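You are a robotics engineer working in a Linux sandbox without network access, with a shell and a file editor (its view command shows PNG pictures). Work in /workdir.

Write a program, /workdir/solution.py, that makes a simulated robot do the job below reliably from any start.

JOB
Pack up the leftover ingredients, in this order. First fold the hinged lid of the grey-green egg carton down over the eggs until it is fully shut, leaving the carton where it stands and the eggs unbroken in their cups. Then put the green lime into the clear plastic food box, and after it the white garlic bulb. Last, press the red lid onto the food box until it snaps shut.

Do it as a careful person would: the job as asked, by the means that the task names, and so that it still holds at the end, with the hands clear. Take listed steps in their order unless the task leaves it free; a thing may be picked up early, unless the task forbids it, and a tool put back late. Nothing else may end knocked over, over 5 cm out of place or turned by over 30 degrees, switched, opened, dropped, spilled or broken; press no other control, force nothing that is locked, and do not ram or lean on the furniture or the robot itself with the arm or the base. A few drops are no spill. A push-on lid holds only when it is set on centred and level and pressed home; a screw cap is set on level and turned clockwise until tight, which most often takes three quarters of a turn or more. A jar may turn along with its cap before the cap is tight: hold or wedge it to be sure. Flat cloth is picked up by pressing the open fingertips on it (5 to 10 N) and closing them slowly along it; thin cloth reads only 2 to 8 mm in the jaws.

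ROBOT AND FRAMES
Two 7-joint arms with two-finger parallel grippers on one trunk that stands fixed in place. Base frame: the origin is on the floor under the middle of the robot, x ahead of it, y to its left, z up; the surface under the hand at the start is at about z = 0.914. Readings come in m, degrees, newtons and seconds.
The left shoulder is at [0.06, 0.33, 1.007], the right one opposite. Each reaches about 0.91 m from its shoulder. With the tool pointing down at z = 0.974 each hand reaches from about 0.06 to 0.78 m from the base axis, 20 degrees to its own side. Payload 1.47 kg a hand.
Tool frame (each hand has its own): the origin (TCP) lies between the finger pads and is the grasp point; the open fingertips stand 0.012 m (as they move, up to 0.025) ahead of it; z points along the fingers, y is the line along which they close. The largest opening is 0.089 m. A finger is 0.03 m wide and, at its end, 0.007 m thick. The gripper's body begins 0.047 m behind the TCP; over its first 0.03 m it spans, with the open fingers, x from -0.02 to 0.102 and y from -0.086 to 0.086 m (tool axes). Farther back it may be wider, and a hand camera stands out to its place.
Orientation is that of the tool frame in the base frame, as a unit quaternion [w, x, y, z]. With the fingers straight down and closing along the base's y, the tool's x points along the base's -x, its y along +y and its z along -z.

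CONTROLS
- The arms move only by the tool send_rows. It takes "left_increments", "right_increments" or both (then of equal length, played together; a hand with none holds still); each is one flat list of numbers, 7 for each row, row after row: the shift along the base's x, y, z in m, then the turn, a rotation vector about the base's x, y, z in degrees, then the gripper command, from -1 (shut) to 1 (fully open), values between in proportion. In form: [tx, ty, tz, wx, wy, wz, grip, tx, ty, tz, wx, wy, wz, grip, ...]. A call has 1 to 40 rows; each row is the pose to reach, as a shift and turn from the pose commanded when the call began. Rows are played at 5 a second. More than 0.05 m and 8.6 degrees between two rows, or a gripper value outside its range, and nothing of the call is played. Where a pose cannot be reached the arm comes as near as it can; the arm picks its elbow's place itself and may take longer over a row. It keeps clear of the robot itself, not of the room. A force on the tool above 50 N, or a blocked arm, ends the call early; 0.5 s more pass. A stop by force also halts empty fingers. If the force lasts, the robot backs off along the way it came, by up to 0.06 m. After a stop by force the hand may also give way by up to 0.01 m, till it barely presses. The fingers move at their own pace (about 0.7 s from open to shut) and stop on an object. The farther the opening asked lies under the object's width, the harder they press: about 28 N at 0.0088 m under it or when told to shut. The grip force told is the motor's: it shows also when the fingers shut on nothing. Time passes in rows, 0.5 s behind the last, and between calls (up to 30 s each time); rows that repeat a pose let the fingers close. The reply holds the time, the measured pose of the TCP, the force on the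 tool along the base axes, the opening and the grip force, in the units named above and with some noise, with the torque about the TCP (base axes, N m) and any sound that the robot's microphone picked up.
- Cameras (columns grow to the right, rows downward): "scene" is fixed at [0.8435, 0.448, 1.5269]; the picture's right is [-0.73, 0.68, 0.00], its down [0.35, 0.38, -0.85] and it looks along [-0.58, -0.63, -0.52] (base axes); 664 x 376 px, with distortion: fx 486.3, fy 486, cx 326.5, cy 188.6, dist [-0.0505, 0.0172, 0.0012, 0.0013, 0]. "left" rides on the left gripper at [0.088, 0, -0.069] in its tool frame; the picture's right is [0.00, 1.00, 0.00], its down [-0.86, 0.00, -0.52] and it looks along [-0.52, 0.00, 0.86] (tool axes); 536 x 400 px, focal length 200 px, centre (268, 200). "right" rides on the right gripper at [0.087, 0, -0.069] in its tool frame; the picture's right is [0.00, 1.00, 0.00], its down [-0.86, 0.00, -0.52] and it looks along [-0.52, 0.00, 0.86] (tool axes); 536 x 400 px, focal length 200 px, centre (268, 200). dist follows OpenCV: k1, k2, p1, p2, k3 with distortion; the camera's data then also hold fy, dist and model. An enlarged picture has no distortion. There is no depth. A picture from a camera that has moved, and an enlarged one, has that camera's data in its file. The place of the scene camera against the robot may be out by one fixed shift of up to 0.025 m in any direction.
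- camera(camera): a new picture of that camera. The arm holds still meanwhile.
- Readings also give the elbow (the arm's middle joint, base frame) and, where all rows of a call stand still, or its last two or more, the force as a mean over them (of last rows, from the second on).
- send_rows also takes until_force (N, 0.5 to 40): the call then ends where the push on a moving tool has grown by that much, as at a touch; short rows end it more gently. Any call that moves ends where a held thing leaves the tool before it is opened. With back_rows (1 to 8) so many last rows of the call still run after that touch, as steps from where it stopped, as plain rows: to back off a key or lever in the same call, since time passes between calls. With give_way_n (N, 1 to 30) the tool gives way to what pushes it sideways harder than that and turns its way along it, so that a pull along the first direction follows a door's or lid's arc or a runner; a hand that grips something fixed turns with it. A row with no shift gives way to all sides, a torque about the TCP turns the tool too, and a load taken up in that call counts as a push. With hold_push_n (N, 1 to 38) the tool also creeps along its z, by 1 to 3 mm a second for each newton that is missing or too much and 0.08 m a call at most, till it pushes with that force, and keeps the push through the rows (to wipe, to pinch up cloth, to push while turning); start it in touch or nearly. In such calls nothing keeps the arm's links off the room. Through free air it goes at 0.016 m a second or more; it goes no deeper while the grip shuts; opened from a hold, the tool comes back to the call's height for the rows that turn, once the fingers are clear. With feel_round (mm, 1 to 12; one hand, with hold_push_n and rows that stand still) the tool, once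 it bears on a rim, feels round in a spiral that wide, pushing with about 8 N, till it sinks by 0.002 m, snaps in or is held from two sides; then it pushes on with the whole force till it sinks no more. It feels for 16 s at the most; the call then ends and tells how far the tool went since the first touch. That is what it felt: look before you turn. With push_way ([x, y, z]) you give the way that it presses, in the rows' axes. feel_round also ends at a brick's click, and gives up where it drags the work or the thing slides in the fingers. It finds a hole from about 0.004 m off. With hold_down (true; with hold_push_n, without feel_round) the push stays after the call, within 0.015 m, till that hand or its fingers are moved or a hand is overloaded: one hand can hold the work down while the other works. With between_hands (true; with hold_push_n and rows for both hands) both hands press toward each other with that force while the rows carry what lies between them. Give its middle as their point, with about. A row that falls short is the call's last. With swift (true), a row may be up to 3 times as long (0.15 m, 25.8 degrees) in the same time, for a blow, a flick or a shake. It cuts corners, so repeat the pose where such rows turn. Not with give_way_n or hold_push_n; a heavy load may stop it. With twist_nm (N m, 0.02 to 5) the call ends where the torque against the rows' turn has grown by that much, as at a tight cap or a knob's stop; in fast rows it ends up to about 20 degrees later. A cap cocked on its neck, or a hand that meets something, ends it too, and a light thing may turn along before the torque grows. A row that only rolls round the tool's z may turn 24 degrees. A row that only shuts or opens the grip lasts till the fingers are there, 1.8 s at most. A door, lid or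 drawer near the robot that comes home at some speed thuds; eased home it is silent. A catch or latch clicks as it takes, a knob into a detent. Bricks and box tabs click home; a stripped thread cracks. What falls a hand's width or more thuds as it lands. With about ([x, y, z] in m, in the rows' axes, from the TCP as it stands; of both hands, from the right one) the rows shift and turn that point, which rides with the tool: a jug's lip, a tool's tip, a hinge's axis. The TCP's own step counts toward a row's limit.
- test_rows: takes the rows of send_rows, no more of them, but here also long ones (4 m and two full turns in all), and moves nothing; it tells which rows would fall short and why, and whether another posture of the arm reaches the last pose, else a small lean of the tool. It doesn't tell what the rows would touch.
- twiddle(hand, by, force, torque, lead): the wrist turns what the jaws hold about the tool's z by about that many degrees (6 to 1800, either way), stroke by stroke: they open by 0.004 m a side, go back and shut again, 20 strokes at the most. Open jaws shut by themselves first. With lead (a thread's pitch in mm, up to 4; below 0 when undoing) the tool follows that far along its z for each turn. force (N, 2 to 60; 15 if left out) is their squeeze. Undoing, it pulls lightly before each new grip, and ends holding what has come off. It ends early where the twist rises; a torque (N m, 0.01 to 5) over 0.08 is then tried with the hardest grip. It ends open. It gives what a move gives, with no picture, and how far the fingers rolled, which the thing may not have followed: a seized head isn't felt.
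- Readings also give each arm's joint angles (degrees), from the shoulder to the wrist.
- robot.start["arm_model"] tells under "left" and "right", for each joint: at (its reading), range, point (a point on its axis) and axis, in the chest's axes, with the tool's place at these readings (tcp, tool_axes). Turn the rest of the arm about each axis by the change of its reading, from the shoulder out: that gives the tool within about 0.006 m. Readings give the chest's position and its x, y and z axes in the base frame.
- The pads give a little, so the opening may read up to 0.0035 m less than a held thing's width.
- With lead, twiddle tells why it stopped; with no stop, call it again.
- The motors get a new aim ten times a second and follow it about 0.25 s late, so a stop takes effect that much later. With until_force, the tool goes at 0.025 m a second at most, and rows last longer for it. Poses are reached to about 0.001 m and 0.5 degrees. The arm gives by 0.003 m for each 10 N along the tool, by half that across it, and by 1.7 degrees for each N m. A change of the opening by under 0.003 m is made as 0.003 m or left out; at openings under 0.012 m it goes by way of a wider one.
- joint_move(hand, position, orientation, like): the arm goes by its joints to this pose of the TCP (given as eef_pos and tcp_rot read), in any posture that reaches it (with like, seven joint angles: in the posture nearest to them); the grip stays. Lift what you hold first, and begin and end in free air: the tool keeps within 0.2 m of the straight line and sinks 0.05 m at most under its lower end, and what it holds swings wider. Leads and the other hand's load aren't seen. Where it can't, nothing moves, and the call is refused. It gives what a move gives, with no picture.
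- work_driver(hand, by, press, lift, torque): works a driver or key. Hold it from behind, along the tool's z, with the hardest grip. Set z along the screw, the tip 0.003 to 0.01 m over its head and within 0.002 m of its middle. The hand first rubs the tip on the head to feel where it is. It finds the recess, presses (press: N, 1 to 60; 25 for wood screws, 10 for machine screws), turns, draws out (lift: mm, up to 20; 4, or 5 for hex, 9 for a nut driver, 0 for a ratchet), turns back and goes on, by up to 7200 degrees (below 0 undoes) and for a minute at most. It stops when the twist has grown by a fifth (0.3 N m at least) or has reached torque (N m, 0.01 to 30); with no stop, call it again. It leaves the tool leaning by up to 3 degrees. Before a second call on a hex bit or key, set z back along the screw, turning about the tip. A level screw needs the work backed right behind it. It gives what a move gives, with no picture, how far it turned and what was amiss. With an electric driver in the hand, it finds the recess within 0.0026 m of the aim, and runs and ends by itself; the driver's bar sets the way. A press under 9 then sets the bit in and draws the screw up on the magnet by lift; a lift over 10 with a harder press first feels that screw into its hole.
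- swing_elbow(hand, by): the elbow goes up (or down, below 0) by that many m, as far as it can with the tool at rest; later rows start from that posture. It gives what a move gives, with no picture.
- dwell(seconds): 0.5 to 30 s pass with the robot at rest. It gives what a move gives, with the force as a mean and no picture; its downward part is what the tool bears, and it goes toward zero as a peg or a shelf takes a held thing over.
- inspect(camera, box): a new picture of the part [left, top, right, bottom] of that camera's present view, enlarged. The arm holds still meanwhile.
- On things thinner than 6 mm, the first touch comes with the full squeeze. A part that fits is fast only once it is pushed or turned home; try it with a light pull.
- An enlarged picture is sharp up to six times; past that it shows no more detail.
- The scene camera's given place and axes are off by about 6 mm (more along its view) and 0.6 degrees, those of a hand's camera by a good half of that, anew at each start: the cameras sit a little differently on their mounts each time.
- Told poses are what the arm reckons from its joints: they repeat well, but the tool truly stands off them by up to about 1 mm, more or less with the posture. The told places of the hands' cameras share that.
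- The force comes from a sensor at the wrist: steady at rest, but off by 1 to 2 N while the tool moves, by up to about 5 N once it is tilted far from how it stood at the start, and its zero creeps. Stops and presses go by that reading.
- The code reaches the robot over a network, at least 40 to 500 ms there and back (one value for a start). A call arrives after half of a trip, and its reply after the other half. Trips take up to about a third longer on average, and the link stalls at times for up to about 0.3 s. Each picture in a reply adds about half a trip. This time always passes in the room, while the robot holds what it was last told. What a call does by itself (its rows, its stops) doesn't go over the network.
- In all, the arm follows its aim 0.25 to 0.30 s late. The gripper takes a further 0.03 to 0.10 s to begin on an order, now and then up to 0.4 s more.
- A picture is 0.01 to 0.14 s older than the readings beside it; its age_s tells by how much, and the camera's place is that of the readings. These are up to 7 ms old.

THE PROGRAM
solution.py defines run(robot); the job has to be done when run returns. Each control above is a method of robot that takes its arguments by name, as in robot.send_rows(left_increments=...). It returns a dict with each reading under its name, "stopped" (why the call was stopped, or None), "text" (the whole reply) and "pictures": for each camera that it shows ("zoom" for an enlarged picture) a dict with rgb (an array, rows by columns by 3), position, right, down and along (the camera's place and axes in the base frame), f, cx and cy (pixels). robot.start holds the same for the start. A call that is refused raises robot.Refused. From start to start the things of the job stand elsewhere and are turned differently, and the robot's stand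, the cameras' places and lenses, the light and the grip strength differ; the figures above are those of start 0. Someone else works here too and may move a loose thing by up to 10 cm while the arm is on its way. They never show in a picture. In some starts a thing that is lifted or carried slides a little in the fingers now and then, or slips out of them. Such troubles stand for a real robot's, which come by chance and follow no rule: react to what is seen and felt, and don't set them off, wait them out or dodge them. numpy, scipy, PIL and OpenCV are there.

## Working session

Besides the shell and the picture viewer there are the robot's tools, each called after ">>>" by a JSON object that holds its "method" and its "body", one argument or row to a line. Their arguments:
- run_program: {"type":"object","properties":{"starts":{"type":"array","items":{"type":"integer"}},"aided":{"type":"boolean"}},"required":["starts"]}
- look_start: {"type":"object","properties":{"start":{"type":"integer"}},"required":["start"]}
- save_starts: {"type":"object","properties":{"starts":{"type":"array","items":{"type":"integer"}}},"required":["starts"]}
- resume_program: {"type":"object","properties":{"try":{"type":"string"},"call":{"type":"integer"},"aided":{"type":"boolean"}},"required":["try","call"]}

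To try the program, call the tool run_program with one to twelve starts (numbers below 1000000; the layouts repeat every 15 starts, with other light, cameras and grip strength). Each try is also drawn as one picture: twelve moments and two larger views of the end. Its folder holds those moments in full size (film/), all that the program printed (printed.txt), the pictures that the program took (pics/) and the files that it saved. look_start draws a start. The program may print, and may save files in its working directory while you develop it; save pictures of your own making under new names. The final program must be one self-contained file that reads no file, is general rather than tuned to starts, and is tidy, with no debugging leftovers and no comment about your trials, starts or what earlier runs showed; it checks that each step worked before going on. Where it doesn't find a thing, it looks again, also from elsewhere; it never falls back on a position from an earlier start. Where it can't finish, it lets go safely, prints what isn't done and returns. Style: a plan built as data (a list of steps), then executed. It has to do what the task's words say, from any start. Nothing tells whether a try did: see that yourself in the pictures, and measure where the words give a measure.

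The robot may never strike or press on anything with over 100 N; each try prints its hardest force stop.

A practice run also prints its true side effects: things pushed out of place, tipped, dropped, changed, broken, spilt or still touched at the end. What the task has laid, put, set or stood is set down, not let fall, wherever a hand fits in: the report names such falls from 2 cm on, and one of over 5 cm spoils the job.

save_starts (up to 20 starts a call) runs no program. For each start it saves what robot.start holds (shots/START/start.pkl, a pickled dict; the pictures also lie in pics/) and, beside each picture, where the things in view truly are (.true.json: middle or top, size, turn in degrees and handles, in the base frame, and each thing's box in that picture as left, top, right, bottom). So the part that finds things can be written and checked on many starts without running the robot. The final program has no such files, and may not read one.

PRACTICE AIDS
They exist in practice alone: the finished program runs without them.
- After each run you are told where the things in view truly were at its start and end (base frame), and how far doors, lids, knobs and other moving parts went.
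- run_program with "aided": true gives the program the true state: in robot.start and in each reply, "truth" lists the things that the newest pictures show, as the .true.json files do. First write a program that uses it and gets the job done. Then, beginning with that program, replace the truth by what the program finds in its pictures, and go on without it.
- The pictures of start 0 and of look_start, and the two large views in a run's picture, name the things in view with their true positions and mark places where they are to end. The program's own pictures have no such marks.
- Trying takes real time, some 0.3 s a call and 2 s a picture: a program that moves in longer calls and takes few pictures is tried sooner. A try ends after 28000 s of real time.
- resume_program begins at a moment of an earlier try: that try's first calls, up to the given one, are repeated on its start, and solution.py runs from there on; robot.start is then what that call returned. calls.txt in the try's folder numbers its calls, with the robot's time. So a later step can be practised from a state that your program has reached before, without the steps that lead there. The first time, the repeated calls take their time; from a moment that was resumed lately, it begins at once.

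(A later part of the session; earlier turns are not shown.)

```bash
cd /workdir; cat dev/p_geom.py dev/p_vision.py
```

```text
"""Shut the egg carton, pack the lime and the garlic into the food box and snap its lid on.

The left hand folds the carton shut; the right hand does the rest. Things are found by fitting
their outlines to pictures of the hand cameras, and every contact is made by feel.
"""
from dataclasses import dataclass
from functools import partial
from itertools import product
from typing import Callable

import cv2
import numpy as np
from scipy.optimize import least_squares, minimize
from scipy.spatial.transform import Rotation

UP = np.array([0.0, 0.0, 1.0])
COUNTER_Z = 0.914


class Setback(Exception):
    """An attempt went wrong in a way that a fresh look and another attempt may put right."""


# ---------------------------------------------------------------- geometry

def wrap(angle, period=360.0):
    return (angle + period / 2) % period - period / 2


def heading(yaw):
    return np.array([np.cos(np.radians(yaw)), np.sin(np.radians(yaw)), 0.0])


def bearing(vector):
    return np.degrees(np.arctan2(vector[1], vector[0]))


def turn(axis, degrees):
    return Rotation.from_rotvec(np.asarray(axis) * degrees, degrees=True)


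def at_height(point, z):
    return np.array([point[0], point[1], z])


def pointing_down(yaw):
    """Fingers down; the camera looks toward heading(yaw), the jaws close across that."""
    return turn(UP, yaw) * Rotation.from_quat([0, 1, 0, 0])


def yaw_and_lean(rot):
    """Split a tool orientation so that rot = lean * pointing_down(yaw); lean is a rotation vector."""
    axis = np.cross(-UP, rot.apply(UP))
    sine = np.linalg.norm(axis)
    lean = axis * np.arctan2(sine, -rot.apply(UP)[2]) / max(sine, 1e-9)
    return bearing((Rotation.from_rotvec(-lean) * rot).apply([-1, 0, 0])), lean


@dataclass
class Pose:
    pos: np.ndarray
    rot: Rotation

    @staticmethod
    def putting(own_point, place, rot):
        """The pose with this orientation that brings a point of its own frame to a place."""
        return Pose(np.asarray(place) - rot.apply(own_point), rot)

    def raised(self, height):
        return Pose(self.pos + height * UP, self.rot)

    def nudged(self, shift, radians=(0, 0, 0)):
        """This pose, shifted along and turned about its own axes."""
        return self @ Pose(np.asarray(shift, float), Rotation.from_rotvec(radians))

    def to_own(self, point):
        return self.rot.inv().apply(np.asarray(point) - self.pos)

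    def to_base(self, own_point):
        return self.pos + self.rot.apply(own_point)

    def __matmul__(self, other):
        return Pose(self.to_base(other.pos), self.rot * other.rot)

    def inverse(self):
        return Pose(self.to_own(np.zeros(3)), self.rot.inv())

    @property
    def yaw(self):
        return bearing(self.rot.apply([1, 0, 0]))

    @property
    def tilt(self):
        return np.degrees(np.arccos(min(1.0, abs(self.rot.apply(UP)[2]))))


def standing(x, y, yaw, z=COUNTER_Z):
    return Pose(np.array([x, y, z]), turn(UP, yaw))


def apart(one, other):
    return np.linalg.norm(one.pos - other.pos)


# ---------------------------------------------------------------- the things

class Shape:
    """A solid as a stack of level rounded rectangles, with stations spread round its outline.

    A ring is (height, half length, half width, corner radius). The origin lies in the middle of
    the solid's foot and x runs along its length.
    """

    def __init__(self, rings, stations, stretch=1.0):
        z, length, width, radius = np.array(rings, float).T[:, :, None]
        self.height, self.half_length, self.half_width = z.max(), stretch * length.max(), width.max()
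        widest = np.argmax(width)
        arc = np.pi / 2 * radius[widest, 0]
        side, end = (2 * (half - radius)[widest, 0] + 1e-9 for half in (length, width))
        way = np.cumsum([0] + [arc, side, arc, end] * 2)
        at = (np.arange(stations) + 0.5) / stations * way[-1]
        angle = np.interp(at, way, np.radians([0, 90, 90, 180, 180, 270, 270, 360, 360]))
        along = np.interp(at, way, [1, 1, -1, -1, -1, -1, 1, 1, 1])
        across = np.interp(at, way, [1, 1, 1, 1, -1, -1, -1, -1, 1])
        self.normals = np.c_[np.cos(angle), stretch * np.sin(angle), np.zeros(stations)]
        self.normals /= np.linalg.norm(self.normals, axis=1, keepdims=True)
        self.points = np.stack([stretch * (along * (length - radius) + radius * np.cos(angle)),
                                across * (width - radius) + radius * np.sin(angle),
                                z * np.ones(stations)], axis=-1)
        self.support = np.sum(self.points * self.normals, axis=-1)

    def outline(self, eye):
        """At each station, the point of the ring that stands out most from `eye` (own frame, one or many)."""
        eye = np.asarray(eye)[..., None, :]
        stands_out = (self.support - eye @ self.normals.T) / (eye[..., 2:] - self.points[..., 2])
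        return self.points[np.argmax(stands_out, axis=-2), np.arange(len(self.normals))]

    def reach(self, angle):
        """How far a fruit of this shape extends from its middle, at that angle to its length."""
        return np.hypot(*(heading(angle)[:2] * (self.half_length, self.half_width)))


def ball(radius, waist, stretch=1.0):
    """A rounded fruit that is widest at the height `waist`."""
    angles = np.radians(np.arange(-40, 80, 20))
    return Shape([(waist + 0.023 * np.sin(a), *[radius * np.cos(a)] * 3) for a in angles], 36, stretch)


@dataclass(eq=False)
class Thing:
    """`tint` is its colour as an offset from the counter's; `purity` is how far a hue may stray from that."""
    name: str
    shape: Shape
    tint: tuple
    purity: float = np.inf


LIME = Thing("lime", ball(0.0237, 0.021, 1.17), (-0.24, 0.55), 0.5)
GARLIC = Thing("garlic bulb", ball(0.0275, 0.015), (-0.11, -0.24))
BOX = Thing("food box", Shape([(0.002, 0.066, 0.031, 0.015), (0.056, 0.081, 0.045, 0.026)], 72), (-0.08, -0.18))
LID = Thing("red lid", Shape([(0.002, 0.083, 0.0487, 0.032), (0.012, 0.0845, 0.0487, 0.03)], 72), (0.7, -0.29), 0.6)

BOX_FLOOR, BOX_RIM, BOX_INSIDE = 0.004, 0.061, (0.074, 0.037)
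LID_SEAT = 0.0525

CARTON_HINGE, CARTON_LID_DEPTH, CARTON_TOP = np.array([0.0, 0.053, 0.035]), 0.036, 0.070


def corners(half_length, near, far, z):
    return [(x, y, z) for x in (-half_length, half_length) for y in (near, far)]


CARTON_TRAY = corners(0.068, -0.043, 0.043, 0.0) + corners(0.078, -0.053, 0.053, 0.034)
CARTON_LID = corners(0.075, 0.002, 0.104, 0.0) + corners(0.066, 0.010, 0.096, CARTON_LID_DEPTH)


def on_carton_lid(angle, points):
    """Points of the carton's frame, given as: along the hinge, out from it, above the plane of the lid's rim."""
    return CARTON_HINGE + turn([-1, 0, 0], angle).apply(np.multiply(points, (1, -1, 1)))


# ---------------------------------------------------------------- pictures

class View:
    """A picture of a hand camera. Colours are taken as log ratios, relative to the counter's own."""

    def __init__(self, picture, mount):
        axes = np.array([picture["right"], picture["down"], picture["along"]]).T
        self.told = Pose(np.array(picture["position"]), Rotation.from_matrix(axes))
        self.camera = self.told.nudged(mount[:3], mount[3:])
        self.focal, self.centre = picture["f"], np.array([picture["cx"], picture["cy"]])
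        logs = np.log(cv2.GaussianBlur(picture["rgb"].astype(np.float32), (0, 0), 0.7) + 8)
        brightness, colour = logs.max(axis=-1), logs[..., :2] - logs[..., 1:]
        counter = brightness >= np.median(brightness)
        tan = counter & (np.abs(colour - (0.25, 0.45)) < (0.17, 0.22)).all(axis=-1)
        counter = tan if tan.any() else counter
        self.brightness = brightness - np.median(brightness[counter])
        self.colour = colour - np.median(colour[counter], axis=0)
        self.lit = self.brightness > -0.9

    def sharp_edges(self):
        """A mask of them; the bare counter has none, not even in its glare and shadows."""
        layers = np.dstack([self.brightness, 1.5 * self.colour])
        detail = cv2.GaussianBlur(layers, (0, 0), 0.8) - cv2.GaussianBlur(layers, (0, 0), 2.5)
        return cv2.medianBlur((np.linalg.norm(detail, axis=-1) > 0.03).astype(np.uint8), 3)

    def bare_counter(self):
        return (self.sharp_edges() == 0) & (self.brightness > -0.55) & (np.linalg.norm(self.colour, axis=-1) < 0.28)

    def likeness(self, thing):
        """Per pixel: 0 for the counter's colour, 1 for the thing's."""
        tint = np.array(thing.tint) / np.dot(thing.tint, thing.tint)
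        share, stray = self.colour @ tint, self.colour @ (tint[1], -tint[0])
        return (np.clip(share, 0, 1.2) * np.clip(2 - np.abs(stray) / thing.purity, 0, 1)).astype(np.float32)

    def pixels(self, points):
        local = (points - self.camera.pos) @ self.camera.rot.as_matrix()
        return self.centre + self.focal * local[..., :2] / np.maximum(local[..., 2:], 1e-3)

    def read(self, image, points):
        """The image where a 2-D array of base-frame points shows in it; NaN outside the picture."""
        where = self.pixels(points).astype(np.float32) - 0.5
        return cv2.remap(image.astype(np.float32, copy=False), where, None, cv2.INTER_LINEAR, borderValue=np.nan)


@dataclass
class Edges:
    """Where a view shows a shape's outline: a camera ray, a model point and a normal for each station found."""
    rays: np.ndarray
    points: np.ndarray
    normals: np.ndarray
    contrast: np.ndarray

    def misfit(self, camera, pose):
        """How far each edge lies outside the outline of the shape at that pose."""
        eye, rays = pose.to_own(camera.pos), (pose.rot.inv() * camera.rot).apply(self.rays)
        hits = eye + rays * ((self.points[:, 2] - eye[2]) / rays[:, 2])[:, None]
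        return np.sum((hits - self.points) * self.normals, axis=1)


@dataclass
class Fit:
    """A thing's pose in a picture, and the share of its outline that bears it out."""
    pose: Pose = None
    share: float = 0.0


def best(fits):
    return max(fits, key=lambda fit: fit.share, default=Fit())


def trace(view, likeness, shape, pose, reach):
    """Find the sharpest drop in likeness within `reach` of each station of the outline."""
    points = shape.outline(pose.to_own(view.camera.pos))
    start, outward = pose.to_base(points), pose.rot.apply(shape.normals)
    step = 0.5 * max(view.camera.to_own(pose.pos)[2], 0.05) / view.focal
    half = int(np.ceil(reach / step)) + 2
    offsets = step * np.arange(-half - 3, half + 4)
    profiles = view.read(likeness, start[:, None] + offsets[:, None] * outward[:, None])
    drops = np.nan_to_num(profiles[:, :-6] - profiles[:, 6:])
    at = 1 + np.argmax(drops[:, 1:-1], axis=1)
    before, peak, after = (drops[np.arange(len(at)), at + k] for k in (-1, 0, 1))
    found = (peak > 0.25) & (peak >= before) & (peak > after)
    offset = step * (at - half + 0.5 * (after - before) / np.maximum(2 * peak - before - after, 1e-6))
    rays = view.camera.to_own(start + offset[:, None] * outward)
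    return Edges(rays[found], points[found], shape.normals[found], peak[found])


LEVEL, FREE = [0, 1, 5], [0, 1, 2, 3, 4, 5]


def settle(view, thing, pose, freedom=LEVEL, reaches=(0.012, 0.006, 0.003)):
    """Fit the thing's outline to the picture, starting from a pose nearby."""
    likeness = view.likeness(thing)
    for reach in reaches:
        edges, start = trace(view, likeness, thing.shape, pose, reach), pose
        if len(edges.rays) < 8:
            return Fit(pose)

        def moved(values):
            change = np.zeros(6)
            change[freedom] = values
            return start.nudged(change[:3], 20 * change[3:])

        pose = moved(least_squares(lambda values: np.r_[edges.misfit(view.camera, moved(values)), 0.05 * values],
                                   np.zeros(len(freedom)), loss="cauchy", f_scale=reach / 4, x_scale=0.01,
                                   gtol=None, ftol=1e-3, xtol=1e-3, max_nfev=12).x)
    tolerance = 0.002 + apart(pose, view.camera) / view.focal
    closeness = np.exp(-(edges.misfit(view.camera, pose) / tolerance) ** 2)
    return Fit(pose, closeness @ np.minimum(edges.contrast / 0.5, 1) / len(thing.shape.normals))


def grid_round(middle, span, step, z):
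    axes = [np.arange(m - s, m + s + 1e-6, step) for m, s in zip(middle, span)]
    return np.stack(np.meshgrid(*axes, [z]), axis=-1).reshape(-1, 3)


def search(view, thing, middle, span, z=COUNTER_Z, taken=()):
    """The best fit of the thing standing at height z within `span` (x, y) of `middle`, clear of boxes at `taken`."""
    likeness, shape, step = view.likeness(thing), thing.shape, 0.008
    spots = grid_round(middle, span, step, z)
    promising = view.read(cv2.blur(likeness * view.lit, (9, 9)), spots[:, None] + shape.height / 2 * UP)[:, 0] > 0.3
    sight = view.camera.pos - spots
    for pose, rise in product(taken, (0.0, 0.05)):
        in_front = spots + sight * rise / sight[:, 2:]
        promising &= (np.abs(pose.to_own(in_front)[:, :2]) > (0.085, 0.05)).any(axis=1)
    spots, candidates, starts = spots[promising], [], []
    for yaw in range(0, 180, 10 if shape.half_length > 0.05 else 45) if len(spots) else ():
        axes = turn(UP, yaw).as_matrix()
        points = spots[:, None] + shape.outline((view.camera.pos - spots) @ axes)[:, ::2] @ axes.T
        outward = 0.7 * step * shape.normals[::2] @ axes.T
        drops = np.nan_to_num(view.read(likeness, points - outward) - view.read(likeness, points + outward))
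        scores = np.clip(drops, -0.3, 0.7).mean(axis=1)
        candidates += [(scores[i], *spots[i, :2], yaw) for i in np.argsort(-scores)[:30]]
    for _, x, y, yaw in sorted(candidates, reverse=True):
        if len(starts) < 5 and all(np.hypot(x - other.pos[0], y - other.pos[1]) > 0.01 for other in starts):
            starts.append(standing(x, y, yaw, z))
    return best(settle(view, thing, start) for start in starts)


def lid_in(view, middle, span):
    """The lid in any attitude: it may lie on the counter or on the box, or lean on it."""
    rough = best(search(view, LID, middle, span, COUNTER_Z + z) for z in (0.0, 0.025, LID_SEAT))
    if rough.pose is None:
        return rough
    tilts = [(0, 0)] + [(0.7, 0), (-0.7, 0), (0, 0.35), (0, -0.35)] * int(rough.share < 0.85)
    fit = best(settle(view, LID, rough.pose.nudged([0, 0, 0], [*tilt, 0]), FREE, (0.03, 0.02, 0.012, 0.006, 0.003))
               for tilt in tilts)
    if abs(fit.pose.pos[2] - COUNTER_Z) < 0.008 and fit.pose.tilt < 6:
        return Fit(settle(view, LID, standing(*fit.pose.pos[:2], fit.pose.yaw)).pose, fit.share)
    return fit


def ribs(view, spots):
    """How clearly the grooves of a garlic bulb radiate from above each of these spots."""
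    round_ = np.array([heading(angle) for angle in range(0, 360, 6)])
    rings = np.array([view.read(view.brightness, spots[:, None] + radius * round_ + z * UP)
                      for radius, z in ((0.012, 0.036), (0.016, 0.033), (0.020, 0.029))])
    grooves = np.nan_to_num(rings - (np.roll(rings, 2, axis=2) + np.roll(rings, -2, axis=2)) / 2)
    shared = np.mean(grooves * np.roll(grooves, 1, axis=0), axis=0)
    sectors = (np.sign(shared) * np.sqrt(np.abs(shared))).reshape(len(spots), 6, -1).mean(axis=2)
    return np.sort(sectors, axis=1)[:, :4].mean(axis=1)


def contents(view, box):
    """The fruit that a view from above shows in the box, with their poses in the box's frame."""
    found, spots = {}, grid_round((0, 0), (0.05, 0.012), 0.002, BOX_FLOOR)
    lime = search(view, LIME, box.pos, (0.06, 0.06), COUNTER_Z + BOX_FLOOR)
    if lime.share > 0.5 and (np.abs(box.to_own(lime.pose.pos)[:2]) < BOX_INSIDE).all():
        found[LIME] = box.inverse() @ lime.pose
        spots = spots[np.linalg.norm(spots - found[LIME].pos, axis=1) > 0.035]
    ribbed = ribs(view, box.to_base(spots))
    if ribbed.max() > 0.011:
        found[GARLIC] = Pose(spots[np.argmax(ribbed)], Rotation.identity())
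    return found


def room_round(view, fruit):
    """For each 5 degrees of bearing, how far from the fruit's middle the counter is bare."""
    radii = np.arange(0.038, 0.076, 0.002)
    rays = np.array([heading(angle) for angle in range(0, 360, 5)])[:, None] * radii[:, None]
    blocked = view.read(view.sharp_edges(), fruit.pos + 0.018 * UP + rays) > 0.5
    return np.where(blocked, radii, radii[-1]).min(axis=1)


def carton_in(views, middle, span, near=None):
    """The carton's pose and its lid's angle, by the best overlap of its two halves with its colours.

    With `near` (pose, angle) only that estimate is refined. None if the carton doesn't show.
    """
    votes = []
    for view in views:
        redder, yellower = np.moveaxis(cv2.GaussianBlur(view.colour, (0, 0), 1.0), -1, 0)
        pulp = (0.11 * yellower - 0.24 * redder > 0.014) & (np.abs(yellower + 0.2) < 0.1) & (redder < -0.12)
        pulp = cv2.medianBlur((pulp & view.lit).astype(np.uint8), 5)
        solid = cv2.dilate(view.sharp_edges() | (np.hypot(redder, yellower) > 0.2), np.ones((7, 7)))
        solid = cv2.erode(solid, np.ones((11, 11))) & cv2.dilate(pulp, np.ones((91, 91)))
        votes.append(np.select([pulp > 0, solid > 0], [1.0, 0.7], -1.0).astype(np.float32))

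    def overlap(values):
        """The votes under the carton's image, and that image's area."""
        pose, total = standing(*values[:3]), np.zeros(2)
        parts = [pose.to_base(CARTON_TRAY), pose.to_base(on_carton_lid(np.clip(values[3], 0, 150), CARTON_LID))]
        for view, vote in zip(views, votes):
            mask = np.zeros(vote.shape, np.uint8)
            for part in parts:
                cv2.fillConvexPoly(mask, cv2.convexHull((16 * view.pixels(part) - 8).astype(np.int32)), 1, shift=4)
            total += np.array([cv2.mean(vote, mask)[0], 1]) * cv2.countNonZero(mask)
        return total

    def refine(start, rounds):
        simplex = start + np.vstack([np.zeros(4), np.diag([0.015, 0.015, 12, 15])])
        return minimize(lambda values: -overlap(values)[0], start, method="Nelder-Mead",
                        options=dict(initial_simplex=simplex, maxfev=rounds))

    if near:
        starts = [np.array([*near[0].pos[:2], near[0].yaw, near[1]])]
    else:
        spots = grid_round(middle, span, 0.01, COUNTER_Z + 0.05)
        density = np.nan_to_num(views[-1].read(cv2.blur((votes[-1] == 1) * 1.0, (51, 51)), spots[:, None]))
        x, y, _ = spots[np.argmax(density)]
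        rough = [refine(np.array([x, y, yaw, angle]), 70) for yaw in range(0, 360, 45) for angle in (5, 80)]
        starts = [result.x for result in sorted(rough, key=lambda result: result.fun)[:4]]
    values = min((refine(start, 200) for start in starts), key=lambda result: result.fun).x
    score, area = overlap(values)
    return (standing(*values[:3]), np.clip(values[3], 0, 150)) if score > 0.55 * area else None


def calibrate(views, lid):
    """How the camera truly sits on its mount, from views all round the lid; also the misfit that is left."""
    poses = [settle(view, LID, lid, FREE, (0.02, 0.012, 0.006, 0.003)).pose for view in views]
    traces = [trace(view, view.likeness(LID), LID.shape, pose, 0.002) for view, pose in zip(views, poses)]
    if min(len(edges.rays) for edges in traces) < 45:
        return np.zeros(6), np.inf
    usual = np.array([0.0035, 0.0035, 0.0035, 0.007, 0.007, 0.007])

    def misfits(values):
        pose = lid.nudged([*values[6:8], 0], [0, 0, values[8]])
        gaps = np.concatenate([edges.misfit(view.told.nudged(values[:3], values[3:6]), pose)
                               for view, edges in zip(views, traces)])
        return np.r_[gaps / (1 + (gaps / 0.0005) ** 2) ** 0.25, 0.0005 * values[:6] / usual]

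    result = least_squares(misfits, np.zeros(9), x_scale=0.005)
    return result.x[:6], np.median(np.abs(result.fun))
```

```bash
cd /workdir; cat dev/p_arm.py dev/p_debug.py
```

```text
# ---------------------------------------------------------------- arms

CRUISE_Z = 1.05
FULL_GAP = 0.089
CAMERA_IN_TOOL = np.array([0.087, 0.0, -0.069])
WRIST_BEHIND_TCP, WRIST_OFFSET, WRIST_REACH = 0.247, 0.076, 0.625


def fingertip(gap):
    """The point between the fingertips in the tool frame; they swing forward as they close."""
    return np.array([0.0, 0.0, np.sqrt(0.055 ** 2 - (gap / 2 - 0.009) ** 2) - 0.030])


class Arm:
    def __init__(self, robot, name):
        self.robot, self.name = robot, name
        self.side = 1 if name == "left" else -1
        self.shoulder = np.array(robot.start["chest position"]) + robot.start["arm_model"][name]["point"][0]
        self.reply = robot.start
        self.opening = FULL_GAP
        self.heard = ""
        self.mount = np.zeros(6)

    @property
    def pose(self):
        w, x, y, z = self.reply[f"{self.name}_tcp_rot"]
        return Pose(np.array(self.reply[f"{self.name}_eef_pos"]), Rotation.from_quat([x, y, z, w]))

    @property
    def gap(self):
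        return self.reply[f"{self.name}_finger_gap"]

    @property
    def holding(self):
        return self.opening == 0 and self.gap > 0.005

    def _take(self, reply):
        self.reply = {**self.reply, **reply}
        self.heard += "".join(line for line in reply["text"].splitlines() if line.startswith("heard"))

    def to_wrist(self, pose):
        return pose.to_base([0, 0, -WRIST_BEHIND_TCP]) - self.shoulder

    def twist(self, pose):
        """How far the last joint stands from the middle of its range at a pose, with the elbow up."""
        return wrap(yaw_and_lean(pose.rot)[0] - bearing(self.to_wrist(pose)) - 180)

    def stretch(self, pose):
        """Distance from the shoulder to the wrist joint at a pose."""
        x, y, z = pose.rot.inv().apply(self.to_wrist(pose))
        return np.hypot(np.hypot(x, y) - WRIST_OFFSET, z)

    def within_reach(self, tool_point, place, rot, headroom=0.0):
        """Like Pose.putting, but leaning back about the place as far as the arm's length demands."""
        across = heading(bearing(np.asarray(place) - self.shoulder) - 90)
        for lean in range(0, 50):
            pose = Pose.putting(tool_point, place, turn(across, lean) * rot)
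            if self.stretch(pose.raised(headroom)) <= WRIST_REACH:
                return pose
        raise Setback("the place is out of reach")

    def easiest(self, poses):
        return min(poses, key=lambda pose: abs(self.twist(pose)))

    def _between(self, start, twist, goal, pace):
        """Poses from start to goal, turning the way round that keeps the last joint in its range."""
        (yaw, lean), (goal_yaw, goal_lean) = yaw_and_lean(start.rot), yaw_and_lean(goal.rot)
        rough = self.twist(goal) - twist + wrap(bearing(self.to_wrist(goal)) - bearing(self.to_wrist(start)))
        sweep = rough + wrap(goal_yaw - yaw - rough)
        angle = np.hypot(sweep, np.degrees(np.linalg.norm(goal_lean - lean)))
        count = max(1, int(np.ceil(max(np.linalg.norm(goal.pos - start.pos) / pace, angle / 7.5))))
        return [Pose(start.pos + s * (goal.pos - start.pos),
                     Rotation.from_rotvec(lean + s * (goal_lean - lean)) * pointing_down(yaw + s * sweep))
                for s in np.arange(1, count + 1) / count]

    def move(self, *goals, pace=0.04, opening=None, **options):
        """Go through the goals at `pace` metres a row. Returns why the arm stopped early, or None."""
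        if opening is not None:
            self.opening = opening
        grip = float(np.clip(2 * self.opening / FULL_GAP - 1, -1, 1))
        last, twist, poses = self.pose, self.side * self.reply[f"{self.name}_joint angles"][6], []
        for goal in goals:
            poses += self._between(last, twist, goal, pace)
            last, twist = goal, self.twist(goal)
        for part in np.array_split(np.arange(len(poses)), -(-len(poses) // 40)):
            here = self.pose
            rows = [[*(poses[i].pos - here.pos), *(poses[i].rot * here.rot.inv()).as_rotvec(degrees=True), grip]
                    for i in part]
            self._take(self.robot.send_rows(**{f"{self.name}_increments": np.ravel(rows).tolist()}, **options))
            if self.reply["stopped"]:
                return self.reply["stopped"]
        return None

    def go(self, *goals, **options):
        """A move that must not meet anything and must arrive."""
        stopped = self.move(*goals, **options)
        for _ in range(3):
            if not stopped and np.linalg.norm(self.pose.pos - goals[-1].pos) > 0.002:
                stopped = self.move(goals[-1], **options)
        if stopped or np.linalg.norm(self.pose.pos - goals[-1].pos) > 0.006:
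            raise Setback(f"the {self.name} hand did not get through: {stopped or 'it fell short'}")

    def feel(self, goal, force, pace=0.001):
        """Creep toward the goal; tell whether the tool met something on the way."""
        return self.move(goal, pace=pace, until_force=force) is not None

    def push(self, force):
        self.move(*[self.pose] * 14, hold_push_n=force)

    def set_jaws(self, opening):
        self.move(self.pose, opening=opening)

    def travel(self, goal, clear_z, pace=0.04, opening=None):
        """Rise to `clear_z` at least, cross over, and come down on the goal from above."""
        if self.pose.pos[2] < clear_z - 0.002:
            self.go(self.pose.raised(clear_z - self.pose.pos[2]), pace=pace / 2)
        ways = [goal.raised(clear_z - goal.pos[2])] if goal.pos[2] < clear_z - 0.002 else []
        self.go(*ways, goal, pace=pace, opening=opening)

    def outward(self, target):
        """The yaw at which the last joint is in the middle of its range over the target."""
        return bearing(np.asarray(target) - self.shoulder) + 180

    def look(self):
        self._take(self.robot.camera(camera=self.name))
        return View(self.reply["pictures"][self.name], self.mount)

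    def look_at(self, target, height, yaws, clear_z=CRUISE_Z):
        """Take a picture from that height over the target, at the easiest of the yaws."""
        clear_of_fingers = CAMERA_IN_TOOL + height * np.array([-0.3, 0.0, 1.0])
        self.travel(self.easiest(self.within_reach(clear_of_fingers, target, pointing_down(yaw)) for yaw in yaws), clear_z)
        return self.look()


# ---- dev tracing
import builtins as _b, time as _t
_LOG=open('log.txt','w'); _S={'n':0,'clock':0,'T':{}}
np.set_printoptions(precision=4,suppress=True,linewidth=200)
def _log(*a): _LOG.write('%3d %5.0f '%(_S['n'],_S['clock'])+' '.join(map(str,a))+'\n'); _LOG.flush()
def print(*a): _b.print(*a); _log('PRINT',*a)
def _fmt(v):
    if isinstance(v,Pose): return '(%.4f %.4f %.4f y%.1f t%.1f)'%(*v.pos,v.yaw,v.tilt)
    if isinstance(v,Fit): return '%.2f %s'%(v.share,_fmt(v.pose))
    if isinstance(v,Thing): return v.name
    if isinstance(v,dict): return '{'+', '.join(_fmt(k)+':'+_fmt(x) for k,x in v.items())+'}'
    if isinstance(v,(tuple,list)): return '['+' '.join(_fmt(x) for x in v)+']'
    if isinstance(v,View): return ''
    if isinstance(v,float): return '%.4f'%v
    return str(v)
def _wrap(o,name,show=lambda a:''):
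    f=o[name] if isinstance(o,dict) else getattr(o,name)
    def g(*a,**k):
        r=f(*a,**k); _log(name,show(a),'->',_fmt(r)); return r
    if isinstance(o,dict): o[name]=g
    else: setattr(o,name,g)
_wrap(Job,'recognise',lambda a:a[2].name)
_wrap(Job,'still_there',lambda a:a[2].name+' '+_fmt(settle(a[1],a[2],a[0].places[a[2]]))+' was '+_fmt(a[0].places[a[2]]))
_wrap(Job,'choose_grip')
_wrap(Job,'grip_shown',lambda a:(lambda e,f:'%.2f d %s rot %s'%(f.share,e.to_own(f.pose.pos)*1e3,(e.rot.inv()*f.pose.rot).as_rotvec(degrees=True).round(1)))(a[0].right.pose@a[2].inverse(),settle(a[1],LID,a[0].right.pose@a[2].inverse(),FREE,(0.02,0.012,0.008,0.004,0.002))))
_wrap(Arm,'feel',lambda a:'left %.4f at %s'%(apart(a[0].pose,a[1]),_fmt(a[0].pose)))
_wrap(Arm,'push',lambda a:'%d z %.4f F %s %s'%(a[1],a[0].pose.pos[2],a[0].reply[a[0].name+'_wrist_force'],a[0].heard))
_wrap(Arm,'set_jaws',lambda a:'%.3f gap %.4f at %s'%(a[1],a[0].gap,_fmt(a[0].pose)))
for _n in ('carton_in','calibrate','contents'): _wrap(globals(),_n)
_take0=Arm._take
def _take(self,r):
    _take0(self,r); _S['n']+=1; _S['clock']=r.get('clock',_S['clock']); h=self.name; j=self.reply[h+'_joint angles']
    ex=[l[:170] for l in r['text'].split('\n') if not l.startswith(('left','right','chest','clock','picture')) and 'changed by as much' not in l and 'camera' not in l]
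    if ex or abs(j[2])>75 or abs(j[6])>145 or self.reply[h+'_elbow'][2]<1.1: _log('    !',h,self.reply[h+'_eef_pos'],j,self.reply[h+'_elbow'][2],ex)
    for t in r.get('truth',[]):
        if t['name'] in ('lime','garlic bulb','food box','lid','egg box'):
            key=(t['centre'],t['yaw'],t['tilt'])
            if _S['T'].get(t['name'])!=key and 'right' not in r.get('pictures',{'right':0}).keys()^{'right'} and r.get('pictures'): _S['T'][t['name']]=key; _log('      truth',t['name'],*key)
Arm._take=_take
```

```bash
cd /workdir; cat dev/p_job.py
```

```text
# ---------------------------------------------------------------- the job

CARTON_SURVEY = [(0.45, 0.20), (0.45, 0.00), (0.45, 0.40)]
OVER_CARTON_Z = 1.13
LEFT_REST = Pose(np.array([0.3, 0.42, 1.2]), pointing_down(200))

SURVEY = [((0.50, -0.12), 90), ((0.50, -0.36), 90), ((0.50, -0.20), -90), ((0.45, 0.08), 110), ((0.45, -0.55), 90)]
WORKTOP = (0.5, -0.2), (0.33, 0.5)

FRUIT_WAIST = 0.021
FRUIT_IN_TOOL = fingertip(0.05) - [0, 0, 0.010]
OVER_RIM = BOX_RIM + 0.018

LID_GRIPS = [Pose(np.array([along, side * 0.0423, 0.0381]), pointing_down(yaw))
             for along in (0, 0.02, -0.02, 0.035, -0.035) for side in (1, -1) for yaw in (0, 180)]
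LID_TOP = 0.0125
HOOK_TILT = 20


def both_ways(pose):
    return [pose, pose.nudged([0, 0, 0], [0, 0, np.pi])]


def hooking(box, grip, tilt, inward, lift):
    """The hand's pose with the lid's skirt, on the held side, that far in from the box's rim and above it."""
    side = np.sign(grip.pos[1])
    lid = Pose.putting([0, side * 0.0457, 0], [0, side * (0.045 - inward), BOX_RIM + lift], turn([-side, 0, 0], tilt))
    return box @ lid @ grip


def sits_on_box(lid):
    return abs(lid.pos[2] - COUNTER_Z - LID_SEAT) < 0.0045 and lid.tilt < 4


class Job:
    def __init__(self, robot):
        self.left, self.right = Arm(robot, "left"), Arm(robot, "right")
        self.carton = None
        self.places = {}
        self.lid_rest = None
        self.put_back = []
        self.blocked_yaws = []

    # ---- finding things

    def recognise(self, view, thing, middle, span):
        if thing is LID:
            return lid_in(view, middle, span)
        taken = [self.carton] + ([self.places[BOX]] if thing is not BOX and BOX in self.places else [])
        return search(view, thing, middle, span, taken=taken)

    def guesses(self, thing):
        """Where the thing may be: where it was last, then where wide views from several places show it."""
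        if thing in self.places:
            yield self.places.pop(thing)
        for spot, twist in SURVEY:
            target = at_height(spot, COUNTER_Z)
            view = self.right.look_at(target, 0.42, [self.right.outward(target) + twist])
            for other in (BOX, LID, LIME, GARLIC):
                if other not in self.places and (fit := self.recognise(view, other, *WORKTOP)).share > 0.45:
                    self.places[other] = fit.pose
            if thing in self.places:
                yield self.places.pop(thing)

    def locate(self, thing):
        """Find the thing and measure it from straight above. Returns its pose and that view."""
        for guess in self.guesses(thing):
            for _ in range(3):
                view = self.right.look_at(guess.pos + thing.shape.height * UP, 0.19, [guess.yaw + 90, guess.yaw - 90])
                fit = self.recognise(view, thing, guess.pos, (0.15, 0.15))
                centred = fit.share > 0.52 and apart(fit.pose, guess) < 0.03
                if centred:
                    self.places[thing] = fit.pose
                    return fit.pose, view
                if fit.share < 0.4:
                    break
                guess = fit.pose
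        raise Setback(f"the {thing.name} is not in sight")

    def still_there(self, view, thing, share):
        """Whether a view from close by bears out where the thing was measured."""
        fit = settle(view, thing, self.places[thing])
        return fit.share > share and apart(fit.pose, self.places[thing]) < 0.007

    def look_into_box(self):
        box, view = self.locate(BOX)
        return contents(view, box)

    # ---- the carton

    def find_carton(self):
        arm = self.left
        for spot in ([self.carton.pos] if self.carton else []) + CARTON_SURVEY:
            target = at_height(spot, COUNTER_Z + 0.05)
            wide = arm.look_at(target, 0.32, [arm.outward(target) - 110], OVER_CARTON_Z)
            if found := carton_in([wide], target, (0.25, 0.25)):
                target = found[0].pos + 0.05 * UP
                close = arm.look_at(target, 0.26, [arm.outward(target) - 20], OVER_CARTON_Z)
                if found := carton_in([wide, close], target, (0.1, 0.1)):
                    self.carton = found[0]
                    return found
        raise Setback("the egg carton is not in sight")

    def shut_carton(self):
        """Sweep the lid over from behind with the shut fingertips, along its arc, and pat it home."""
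        arm = self.left
        carton, angle = self.find_carton()
        stands_open = angle > 20
        rot = arm.easiest(Pose(carton.pos, pointing_down(carton.yaw + yaw)) for yaw in (90, -90)).rot

        def tip_at(lid_angle, above, lift=0.0):
            point = on_carton_lid(lid_angle, (0, 0.085 if stands_open else 0.053, CARTON_LID_DEPTH + above))
            return arm.within_reach(fingertip(0), carton.to_base(point) + lift * UP, rot)

        arm.heard = ""
        if stands_open:
            arm.travel(tip_at(angle + 12, 0.02, lift=0.065), arm.pose.pos[2], opening=0)
            found = carton_in([arm.look()], carton.pos, (0.1, 0.1), near=(carton, angle))
            if not found or apart(found[0], carton) > 0.018:
                raise Setback("the egg carton has been moved")
            arm.go(tip_at(angle + 12, 0.02), pace=0.01, until_force=4)
            arm.move(*[tip_at(a, 0.014) for a in np.arange(angle + 3, 9, -3)], until_force=8)
        arm.go(tip_at(8, 0.004), opening=0)
        touched = arm.feel(arm.pose.raised(-0.025), 4)
        if touched and "click" not in arm.heard:
            arm.push(12)
        top = arm.pose.to_base(fingertip(0))[2] - COUNTER_Z
        view = arm.look_at(carton.pos + 0.05 * UP, 0.26, [arm.outward(carton.pos) - 20], OVER_CARTON_Z)
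        found = carton_in([view], carton.pos, (0.1, 0.1), near=(carton, 0))
        if not (touched and abs(top - CARTON_TOP) < 0.004 and found and found[1] < 20):
            raise Setback("the carton's lid is not fully down")
        arm.travel(LEFT_REST, OVER_CARTON_Z, opening=FULL_GAP)

    # ---- the fruit

    def calibrate_camera(self):
        """The lid's crisp outline, seen from three sides, shows how the right hand's camera is mounted."""
        arm = self.right
        lid, _ = self.locate(LID)
        views = [arm.look_at(lid.pos + LID_TOP * UP, height, [arm.outward(lid.pos) + twist], 1.02)
                 for height, twist in ((0.26, 90), (0.17, 0), (0.20, -90))]
        mount, misfit = calibrate(views, standing(*lid.pos[:2], lid.yaw))
        if misfit > 0.0008:
            raise Setback("the views of the lid do not agree")
        arm.mount = mount

    def pack(self, fruit):
        inside = self.look_into_box()
        if fruit not in inside:
            end = self.free_end(inside)
            self.pick_fruit(fruit)
            self.put_fruit(end)
            if fruit not in self.look_into_box():
                raise Setback(f"the {fruit.name} does not show in the box")

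    def free_end(self, inside):
        """The way from the box's middle to the end that takes the next fruit; a lime in the way is nudged aside."""
        arm, box = self.right, self.places[BOX]
        if LIME not in inside:
            return min((heading(box.yaw), -heading(box.yaw)), key=lambda way: way @ (box.pos - arm.shoulder))
        lime = inside[LIME]
        side, half = np.copysign(1, lime.pos[0]), LIME.shape.reach(lime.yaw)
        if abs(lime.pos[0]) < half:
            def tip_at(along):
                place = box.to_base([side * along, lime.pos[1], BOX_FLOOR + 0.018])
                return arm.easiest(arm.within_reach(fingertip(0), place, pointing_down(box.yaw + yaw), 0.07)
                                   for yaw in (90, -90))

            behind = tip_at(abs(lime.pos[0]) - half - 0.018)
            arm.travel(behind.raised(0.06), CRUISE_Z, opening=0)
            arm.go(behind, pace=0.005, until_force=3)
            arm.feel(tip_at(BOX_INSIDE[0] - 2 * half - 0.016), 3, pace=0.002)
            arm.go(behind, behind.raised(0.06), pace=0.01)
            raise Setback("the lime lay in the garlic's way")
        return -side * heading(box.yaw)

    def pick_fruit(self, fruit):
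        arm = self.right
        place, view = self.locate(fruit)
        room = room_round(view, place)

        def option(yaw):
            opening = 2 * fruit.shape.reach(yaw + 90 - place.yaw) + 0.018
            pose = arm.within_reach(FRUIT_IN_TOOL, place.pos + FRUIT_WAIST * UP, pointing_down(yaw), OVER_RIM)
            beside = [(yaw + side + spread) // 5 % 72 for side in (90, 270) for spread in range(-20, 21, 5)]
            margin = room[beside].min() - opening / 2 - 0.012
            cost = (1500 * max(0, 0.004 - margin) + 300 * max(0, 0.022 - margin) + 1000 * opening
                    + (arm.twist(pose) / 90) ** 6 + 8 * sum(abs(wrap(yaw - old, 180)) < 15 for old in self.blocked_yaws))
            return cost, yaw, opening, pose

        _, yaw, opening, grasp = min(option(yaw) for yaw in range(0, 360, 5))
        arm.travel(grasp.raised(0.06), CRUISE_Z, opening=opening)
        if not self.still_there(arm.look(), fruit, 0.35):
            raise Setback(f"the {fruit.name} has been moved")
        if arm.feel(grasp, 3, pace=0.006) and apart(arm.pose, grasp) > 0.005:
            self.blocked_yaws.append(yaw)
            raise Setback(f"a finger met something beside the {fruit.name}")
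        arm.set_jaws(0)
        self.put_back, self.blocked_yaws = [arm.pose], []
        if not 0.038 < arm.gap < 0.066:
            raise Setback(f"the {fruit.name} is not in the jaws")
        arm.go(grasp.raised(OVER_RIM), pace=0.012)

    def put_fruit(self, end):
        """Set the fruit down at that end of the box, the hand leaning inward to keep clear of the rim."""
        arm = self.right
        box = self.places[BOX]
        spot = box.pos + (0.058 - arm.gap / 2) * end + (BOX_FLOOR + FRUIT_WAIST) * UP
        lean = turn(np.cross(end, UP), 10)
        goal = arm.easiest(arm.within_reach(FRUIT_IN_TOOL, spot, lean * pointing_down(box.yaw + yaw), OVER_RIM)
                           for yaw in (90, -90))
        hover = goal.raised(OVER_RIM - BOX_FLOOR)
        arm.go(hover, pace=0.025)
        if not self.still_there(arm.look(), BOX, 0.25):
            raise Setback("the food box has been moved")
        if not arm.feel(goal.raised(0.008), 3, pace=0.005):
            arm.feel(goal.raised(-0.008), 2)
        if not arm.holding or arm.pose.pos[2] > goal.pos[2] + 0.014:
            raise Setback("the fruit did not get to the bottom of the box")
        arm.set_jaws(arm.gap + 0.008)
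        arm.go(hover, pace=0.008)

    # ---- the lid

    def close_box(self):
        arm = self.right
        arm.heard = ""
        lid, view = self.locate(LID)
        if not sits_on_box(lid):
            box, grip = self.pinch_lid(lid, view)
            self.hook_lid(box, grip)
            lid, _ = self.locate(LID)
            if not sits_on_box(lid):
                raise Setback("the lid does not sit level on the box")
        self.press_lid(lid)
        if not sits_on_box(self.locate(LID)[0]):
            raise Setback("the lid has come up again")

    def choose_grip(self, lid, view):
        """Where on its rim to pinch the lid, and which way round to take the box, for an easy pick and hook."""
        arm, bare = self.right, view.bare_counter()

        def cost(box, grip):
            pinch, hook = lid @ grip, [hooking(box, grip, tilt, 0.004, 0.01) for tilt in (0, HOOK_TILT)]
            beside = grid_round((grip.pos[0], 1.7 * grip.pos[1]), (0.02, 0.012), 0.004, 0)
            crowded = 1 - np.nan_to_num(view.read(bare, lid.to_base(beside)[None])).mean()
            strain = sum((arm.twist(pose) / 100) ** 8 + max(0, arm.stretch(pose) - 0.6) ** 2 * 2e4 for pose in (pinch, *hook))
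            toward_back = -np.sign(grip.pos[1]) * box.rot.apply([0, 1, 0])[0]
            return strain + 30 * crowded + 300 * abs(grip.pos[0]) + 2 * toward_back - 1000 * pinch.pos[2]

        return min(product(both_ways(self.places[BOX]), LID_GRIPS), key=lambda choice: cost(*choice))

    def grip_shown(self, view, grip):
        """The grip as the view shows it; the given one unless the lid has slid in the jaws."""
        expected = self.right.pose @ grip.inverse()
        fit = settle(view, LID, expected, FREE, (0.02, 0.012, 0.008, 0.004, 0.002))
        if fit.share < 0.45 or not self.right.holding:
            raise Setback("the lid is not in the jaws")
        slid = apart(fit.pose, expected) > 0.0032 or (fit.pose.rot * expected.rot.inv()).magnitude() > np.radians(5)
        return fit.pose.inverse() @ self.right.pose if slid else grip

    def pinch_lid(self, lid, view):
        """The lid is wider than the jaws open, so it is taken by the raised rim of a long side."""
        arm = self.right
        if lid.tilt < 1 and lid.pos[2] < COUNTER_Z + 0.001:
            self.lid_rest = lid
            self.look_into_box()
        box, grip = self.choose_grip(lid, view)
        pinch = lid @ grip
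        arm.travel(pinch.nudged([0, 0, -0.025]), CRUISE_Z, opening=0.03)
        if not self.still_there(arm.look(), LID, 0.4):
            raise Setback("the lid has been moved")
        if not arm.feel(pinch.nudged([0, 0, -0.006]), 3, pace=0.004):
            arm.feel(pinch.nudged([0, 0, 0.003]), 2)
        arm.set_jaws(0)
        self.put_back = [rest @ grip for rest in both_ways(self.lid_rest or lid)]
        if not 0.009 < arm.gap < 0.015:
            raise Setback("the lid's rim is not in the jaws")
        lowest = lid.to_base(LID.shape.points[0])[:, 2].min()
        arm.go(arm.pose.raised(COUNTER_Z + OVER_RIM + 0.008 - lowest), pace=0.01)
        if self.grip_shown(arm.look(), grip) is not grip:
            raise Setback("the lid has slid in the jaws")
        return box, grip

    def hook_lid(self, box, grip):
        """The lid fits too closely to be set straight down: hook its skirt against the rim and swing it level."""
        arm = self.right
        arm.go(hooking(box, grip, HOOK_TILT, 0.02, 0.026), pace=0.025)
        view = arm.look()
        at = partial(hooking, box, self.grip_shown(view, grip))
        if not self.still_there(view, BOX, 0.15):
            raise Setback("the food box has been moved")
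        arm.go(at(HOOK_TILT, -0.007, 0.012), pace=0.008)
        arm.go(at(HOOK_TILT, -0.007, -0.005), pace=0.002, until_force=3)
        arm.feel(at(HOOK_TILT, 0.003, -0.005), 4)
        inward = 0.003 - apart(arm.pose, at(HOOK_TILT, 0.003, -0.005)) if arm.reply["stopped"] else 0.003
        arm.move(*[at(HOOK_TILT * (1 - s), inward + 0.001 * s, -0.005 + 0.001 * s) for s in np.linspace(0, 1, 13)[1:]])
        touched = arm.holding and arm.feel(arm.pose.raised(-0.01), 3)
        if not touched or arm.pose.pos[2] > at(0, 0, -0.005).pos[2]:
            raise Setback("the lid did not slip over the rim")
        arm.set_jaws(0.024)
        arm.go(arm.pose.raised(0.03), pace=0.008)
        self.places[LID] = box.raised(LID_SEAT)

    def press_lid(self, lid):
        """Press on the middle with the shut fingertips, harder and harder, until the snap is heard."""
        arm = self.right
        middle = at_height(lid.pos, COUNTER_Z + LID_SEAT + LID_TOP)
        goal = arm.easiest(arm.within_reach(fingertip(0), middle, pointing_down(lid.yaw + yaw), 0.02) for yaw in (90, -90))
        arm.go(goal.raised(0.02), opening=0)
        if not self.still_there(arm.look(), LID, 0.35):
            raise Setback("the food box has been moved")
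        if not arm.feel(goal.raised(-0.007), 3):
            raise Setback("the fingers did not meet the lid")
        for force in (12, 20, 28, 38, 38):
            if "snap" not in arm.heard:
                arm.push(force)
        arm.go(goal.raised(0.02), pace=0.005)
        if "snap" not in arm.heard:
            raise Setback("the lid did not snap")

    # ---- getting clear

    def let_go(self):
        """Set anything still held down where it came from, and lift both hands off the work."""
        arm = self.right
        if arm.holding and self.put_back:
            rest = arm.easiest(self.put_back)
            if np.linalg.norm((arm.pose.pos - rest.pos)[:2]) > 0.01:
                arm.travel(rest.raised(OVER_RIM), rest.pos[2] + OVER_RIM + 0.008, pace=0.025)
            if arm.pose.pos[2] < rest.pos[2] + 0.015 or not arm.feel(rest.raised(0.015), 3, pace=0.005):
                arm.feel(rest.raised(-0.005), 2)
            arm.set_jaws(arm.gap + 0.014)
        for arm, clear_z in ((self.right, CRUISE_Z), (self.left, OVER_CARTON_Z)):
            if arm.pose.pos[2] < clear_z:
                arm.move(arm.pose.raised(clear_z - arm.pose.pos[2]), pace=0.01)


@dataclass
class Step:
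    """`act` does the step from a fresh look and raises Setback unless it has seen or felt it succeed."""
    goal: str
    act: Callable
    attempts: int = 8


PLAN = [
    Step("fold the egg carton shut", Job.shut_carton),
    Step("calibrate the right hand's camera", Job.calibrate_camera),
    Step("put the lime into the food box", partial(Job.pack, fruit=LIME)),
    Step("put the garlic bulb into the food box", partial(Job.pack, fruit=GARLIC)),
    Step("press the red lid onto the food box", Job.close_box, attempts=12),
]


def attempt(robot, job, goal, act):
    try:
        act(job)
        return True
    except (Setback, robot.Refused) as trouble:
        print(f"{goal}: {trouble}")
        return False


def run(robot):
    job = Job(robot)
    for index, step in enumerate(PLAN):
        for _ in range(step.attempts):
            if attempt(robot, job, step.goal, step.act):
                break
            attempt(robot, job, "let go", Job.let_go)
        else:
            print("Not done:", "; ".join(left.goal for left in PLAN[index:]))
            return
    print("All done.")
```

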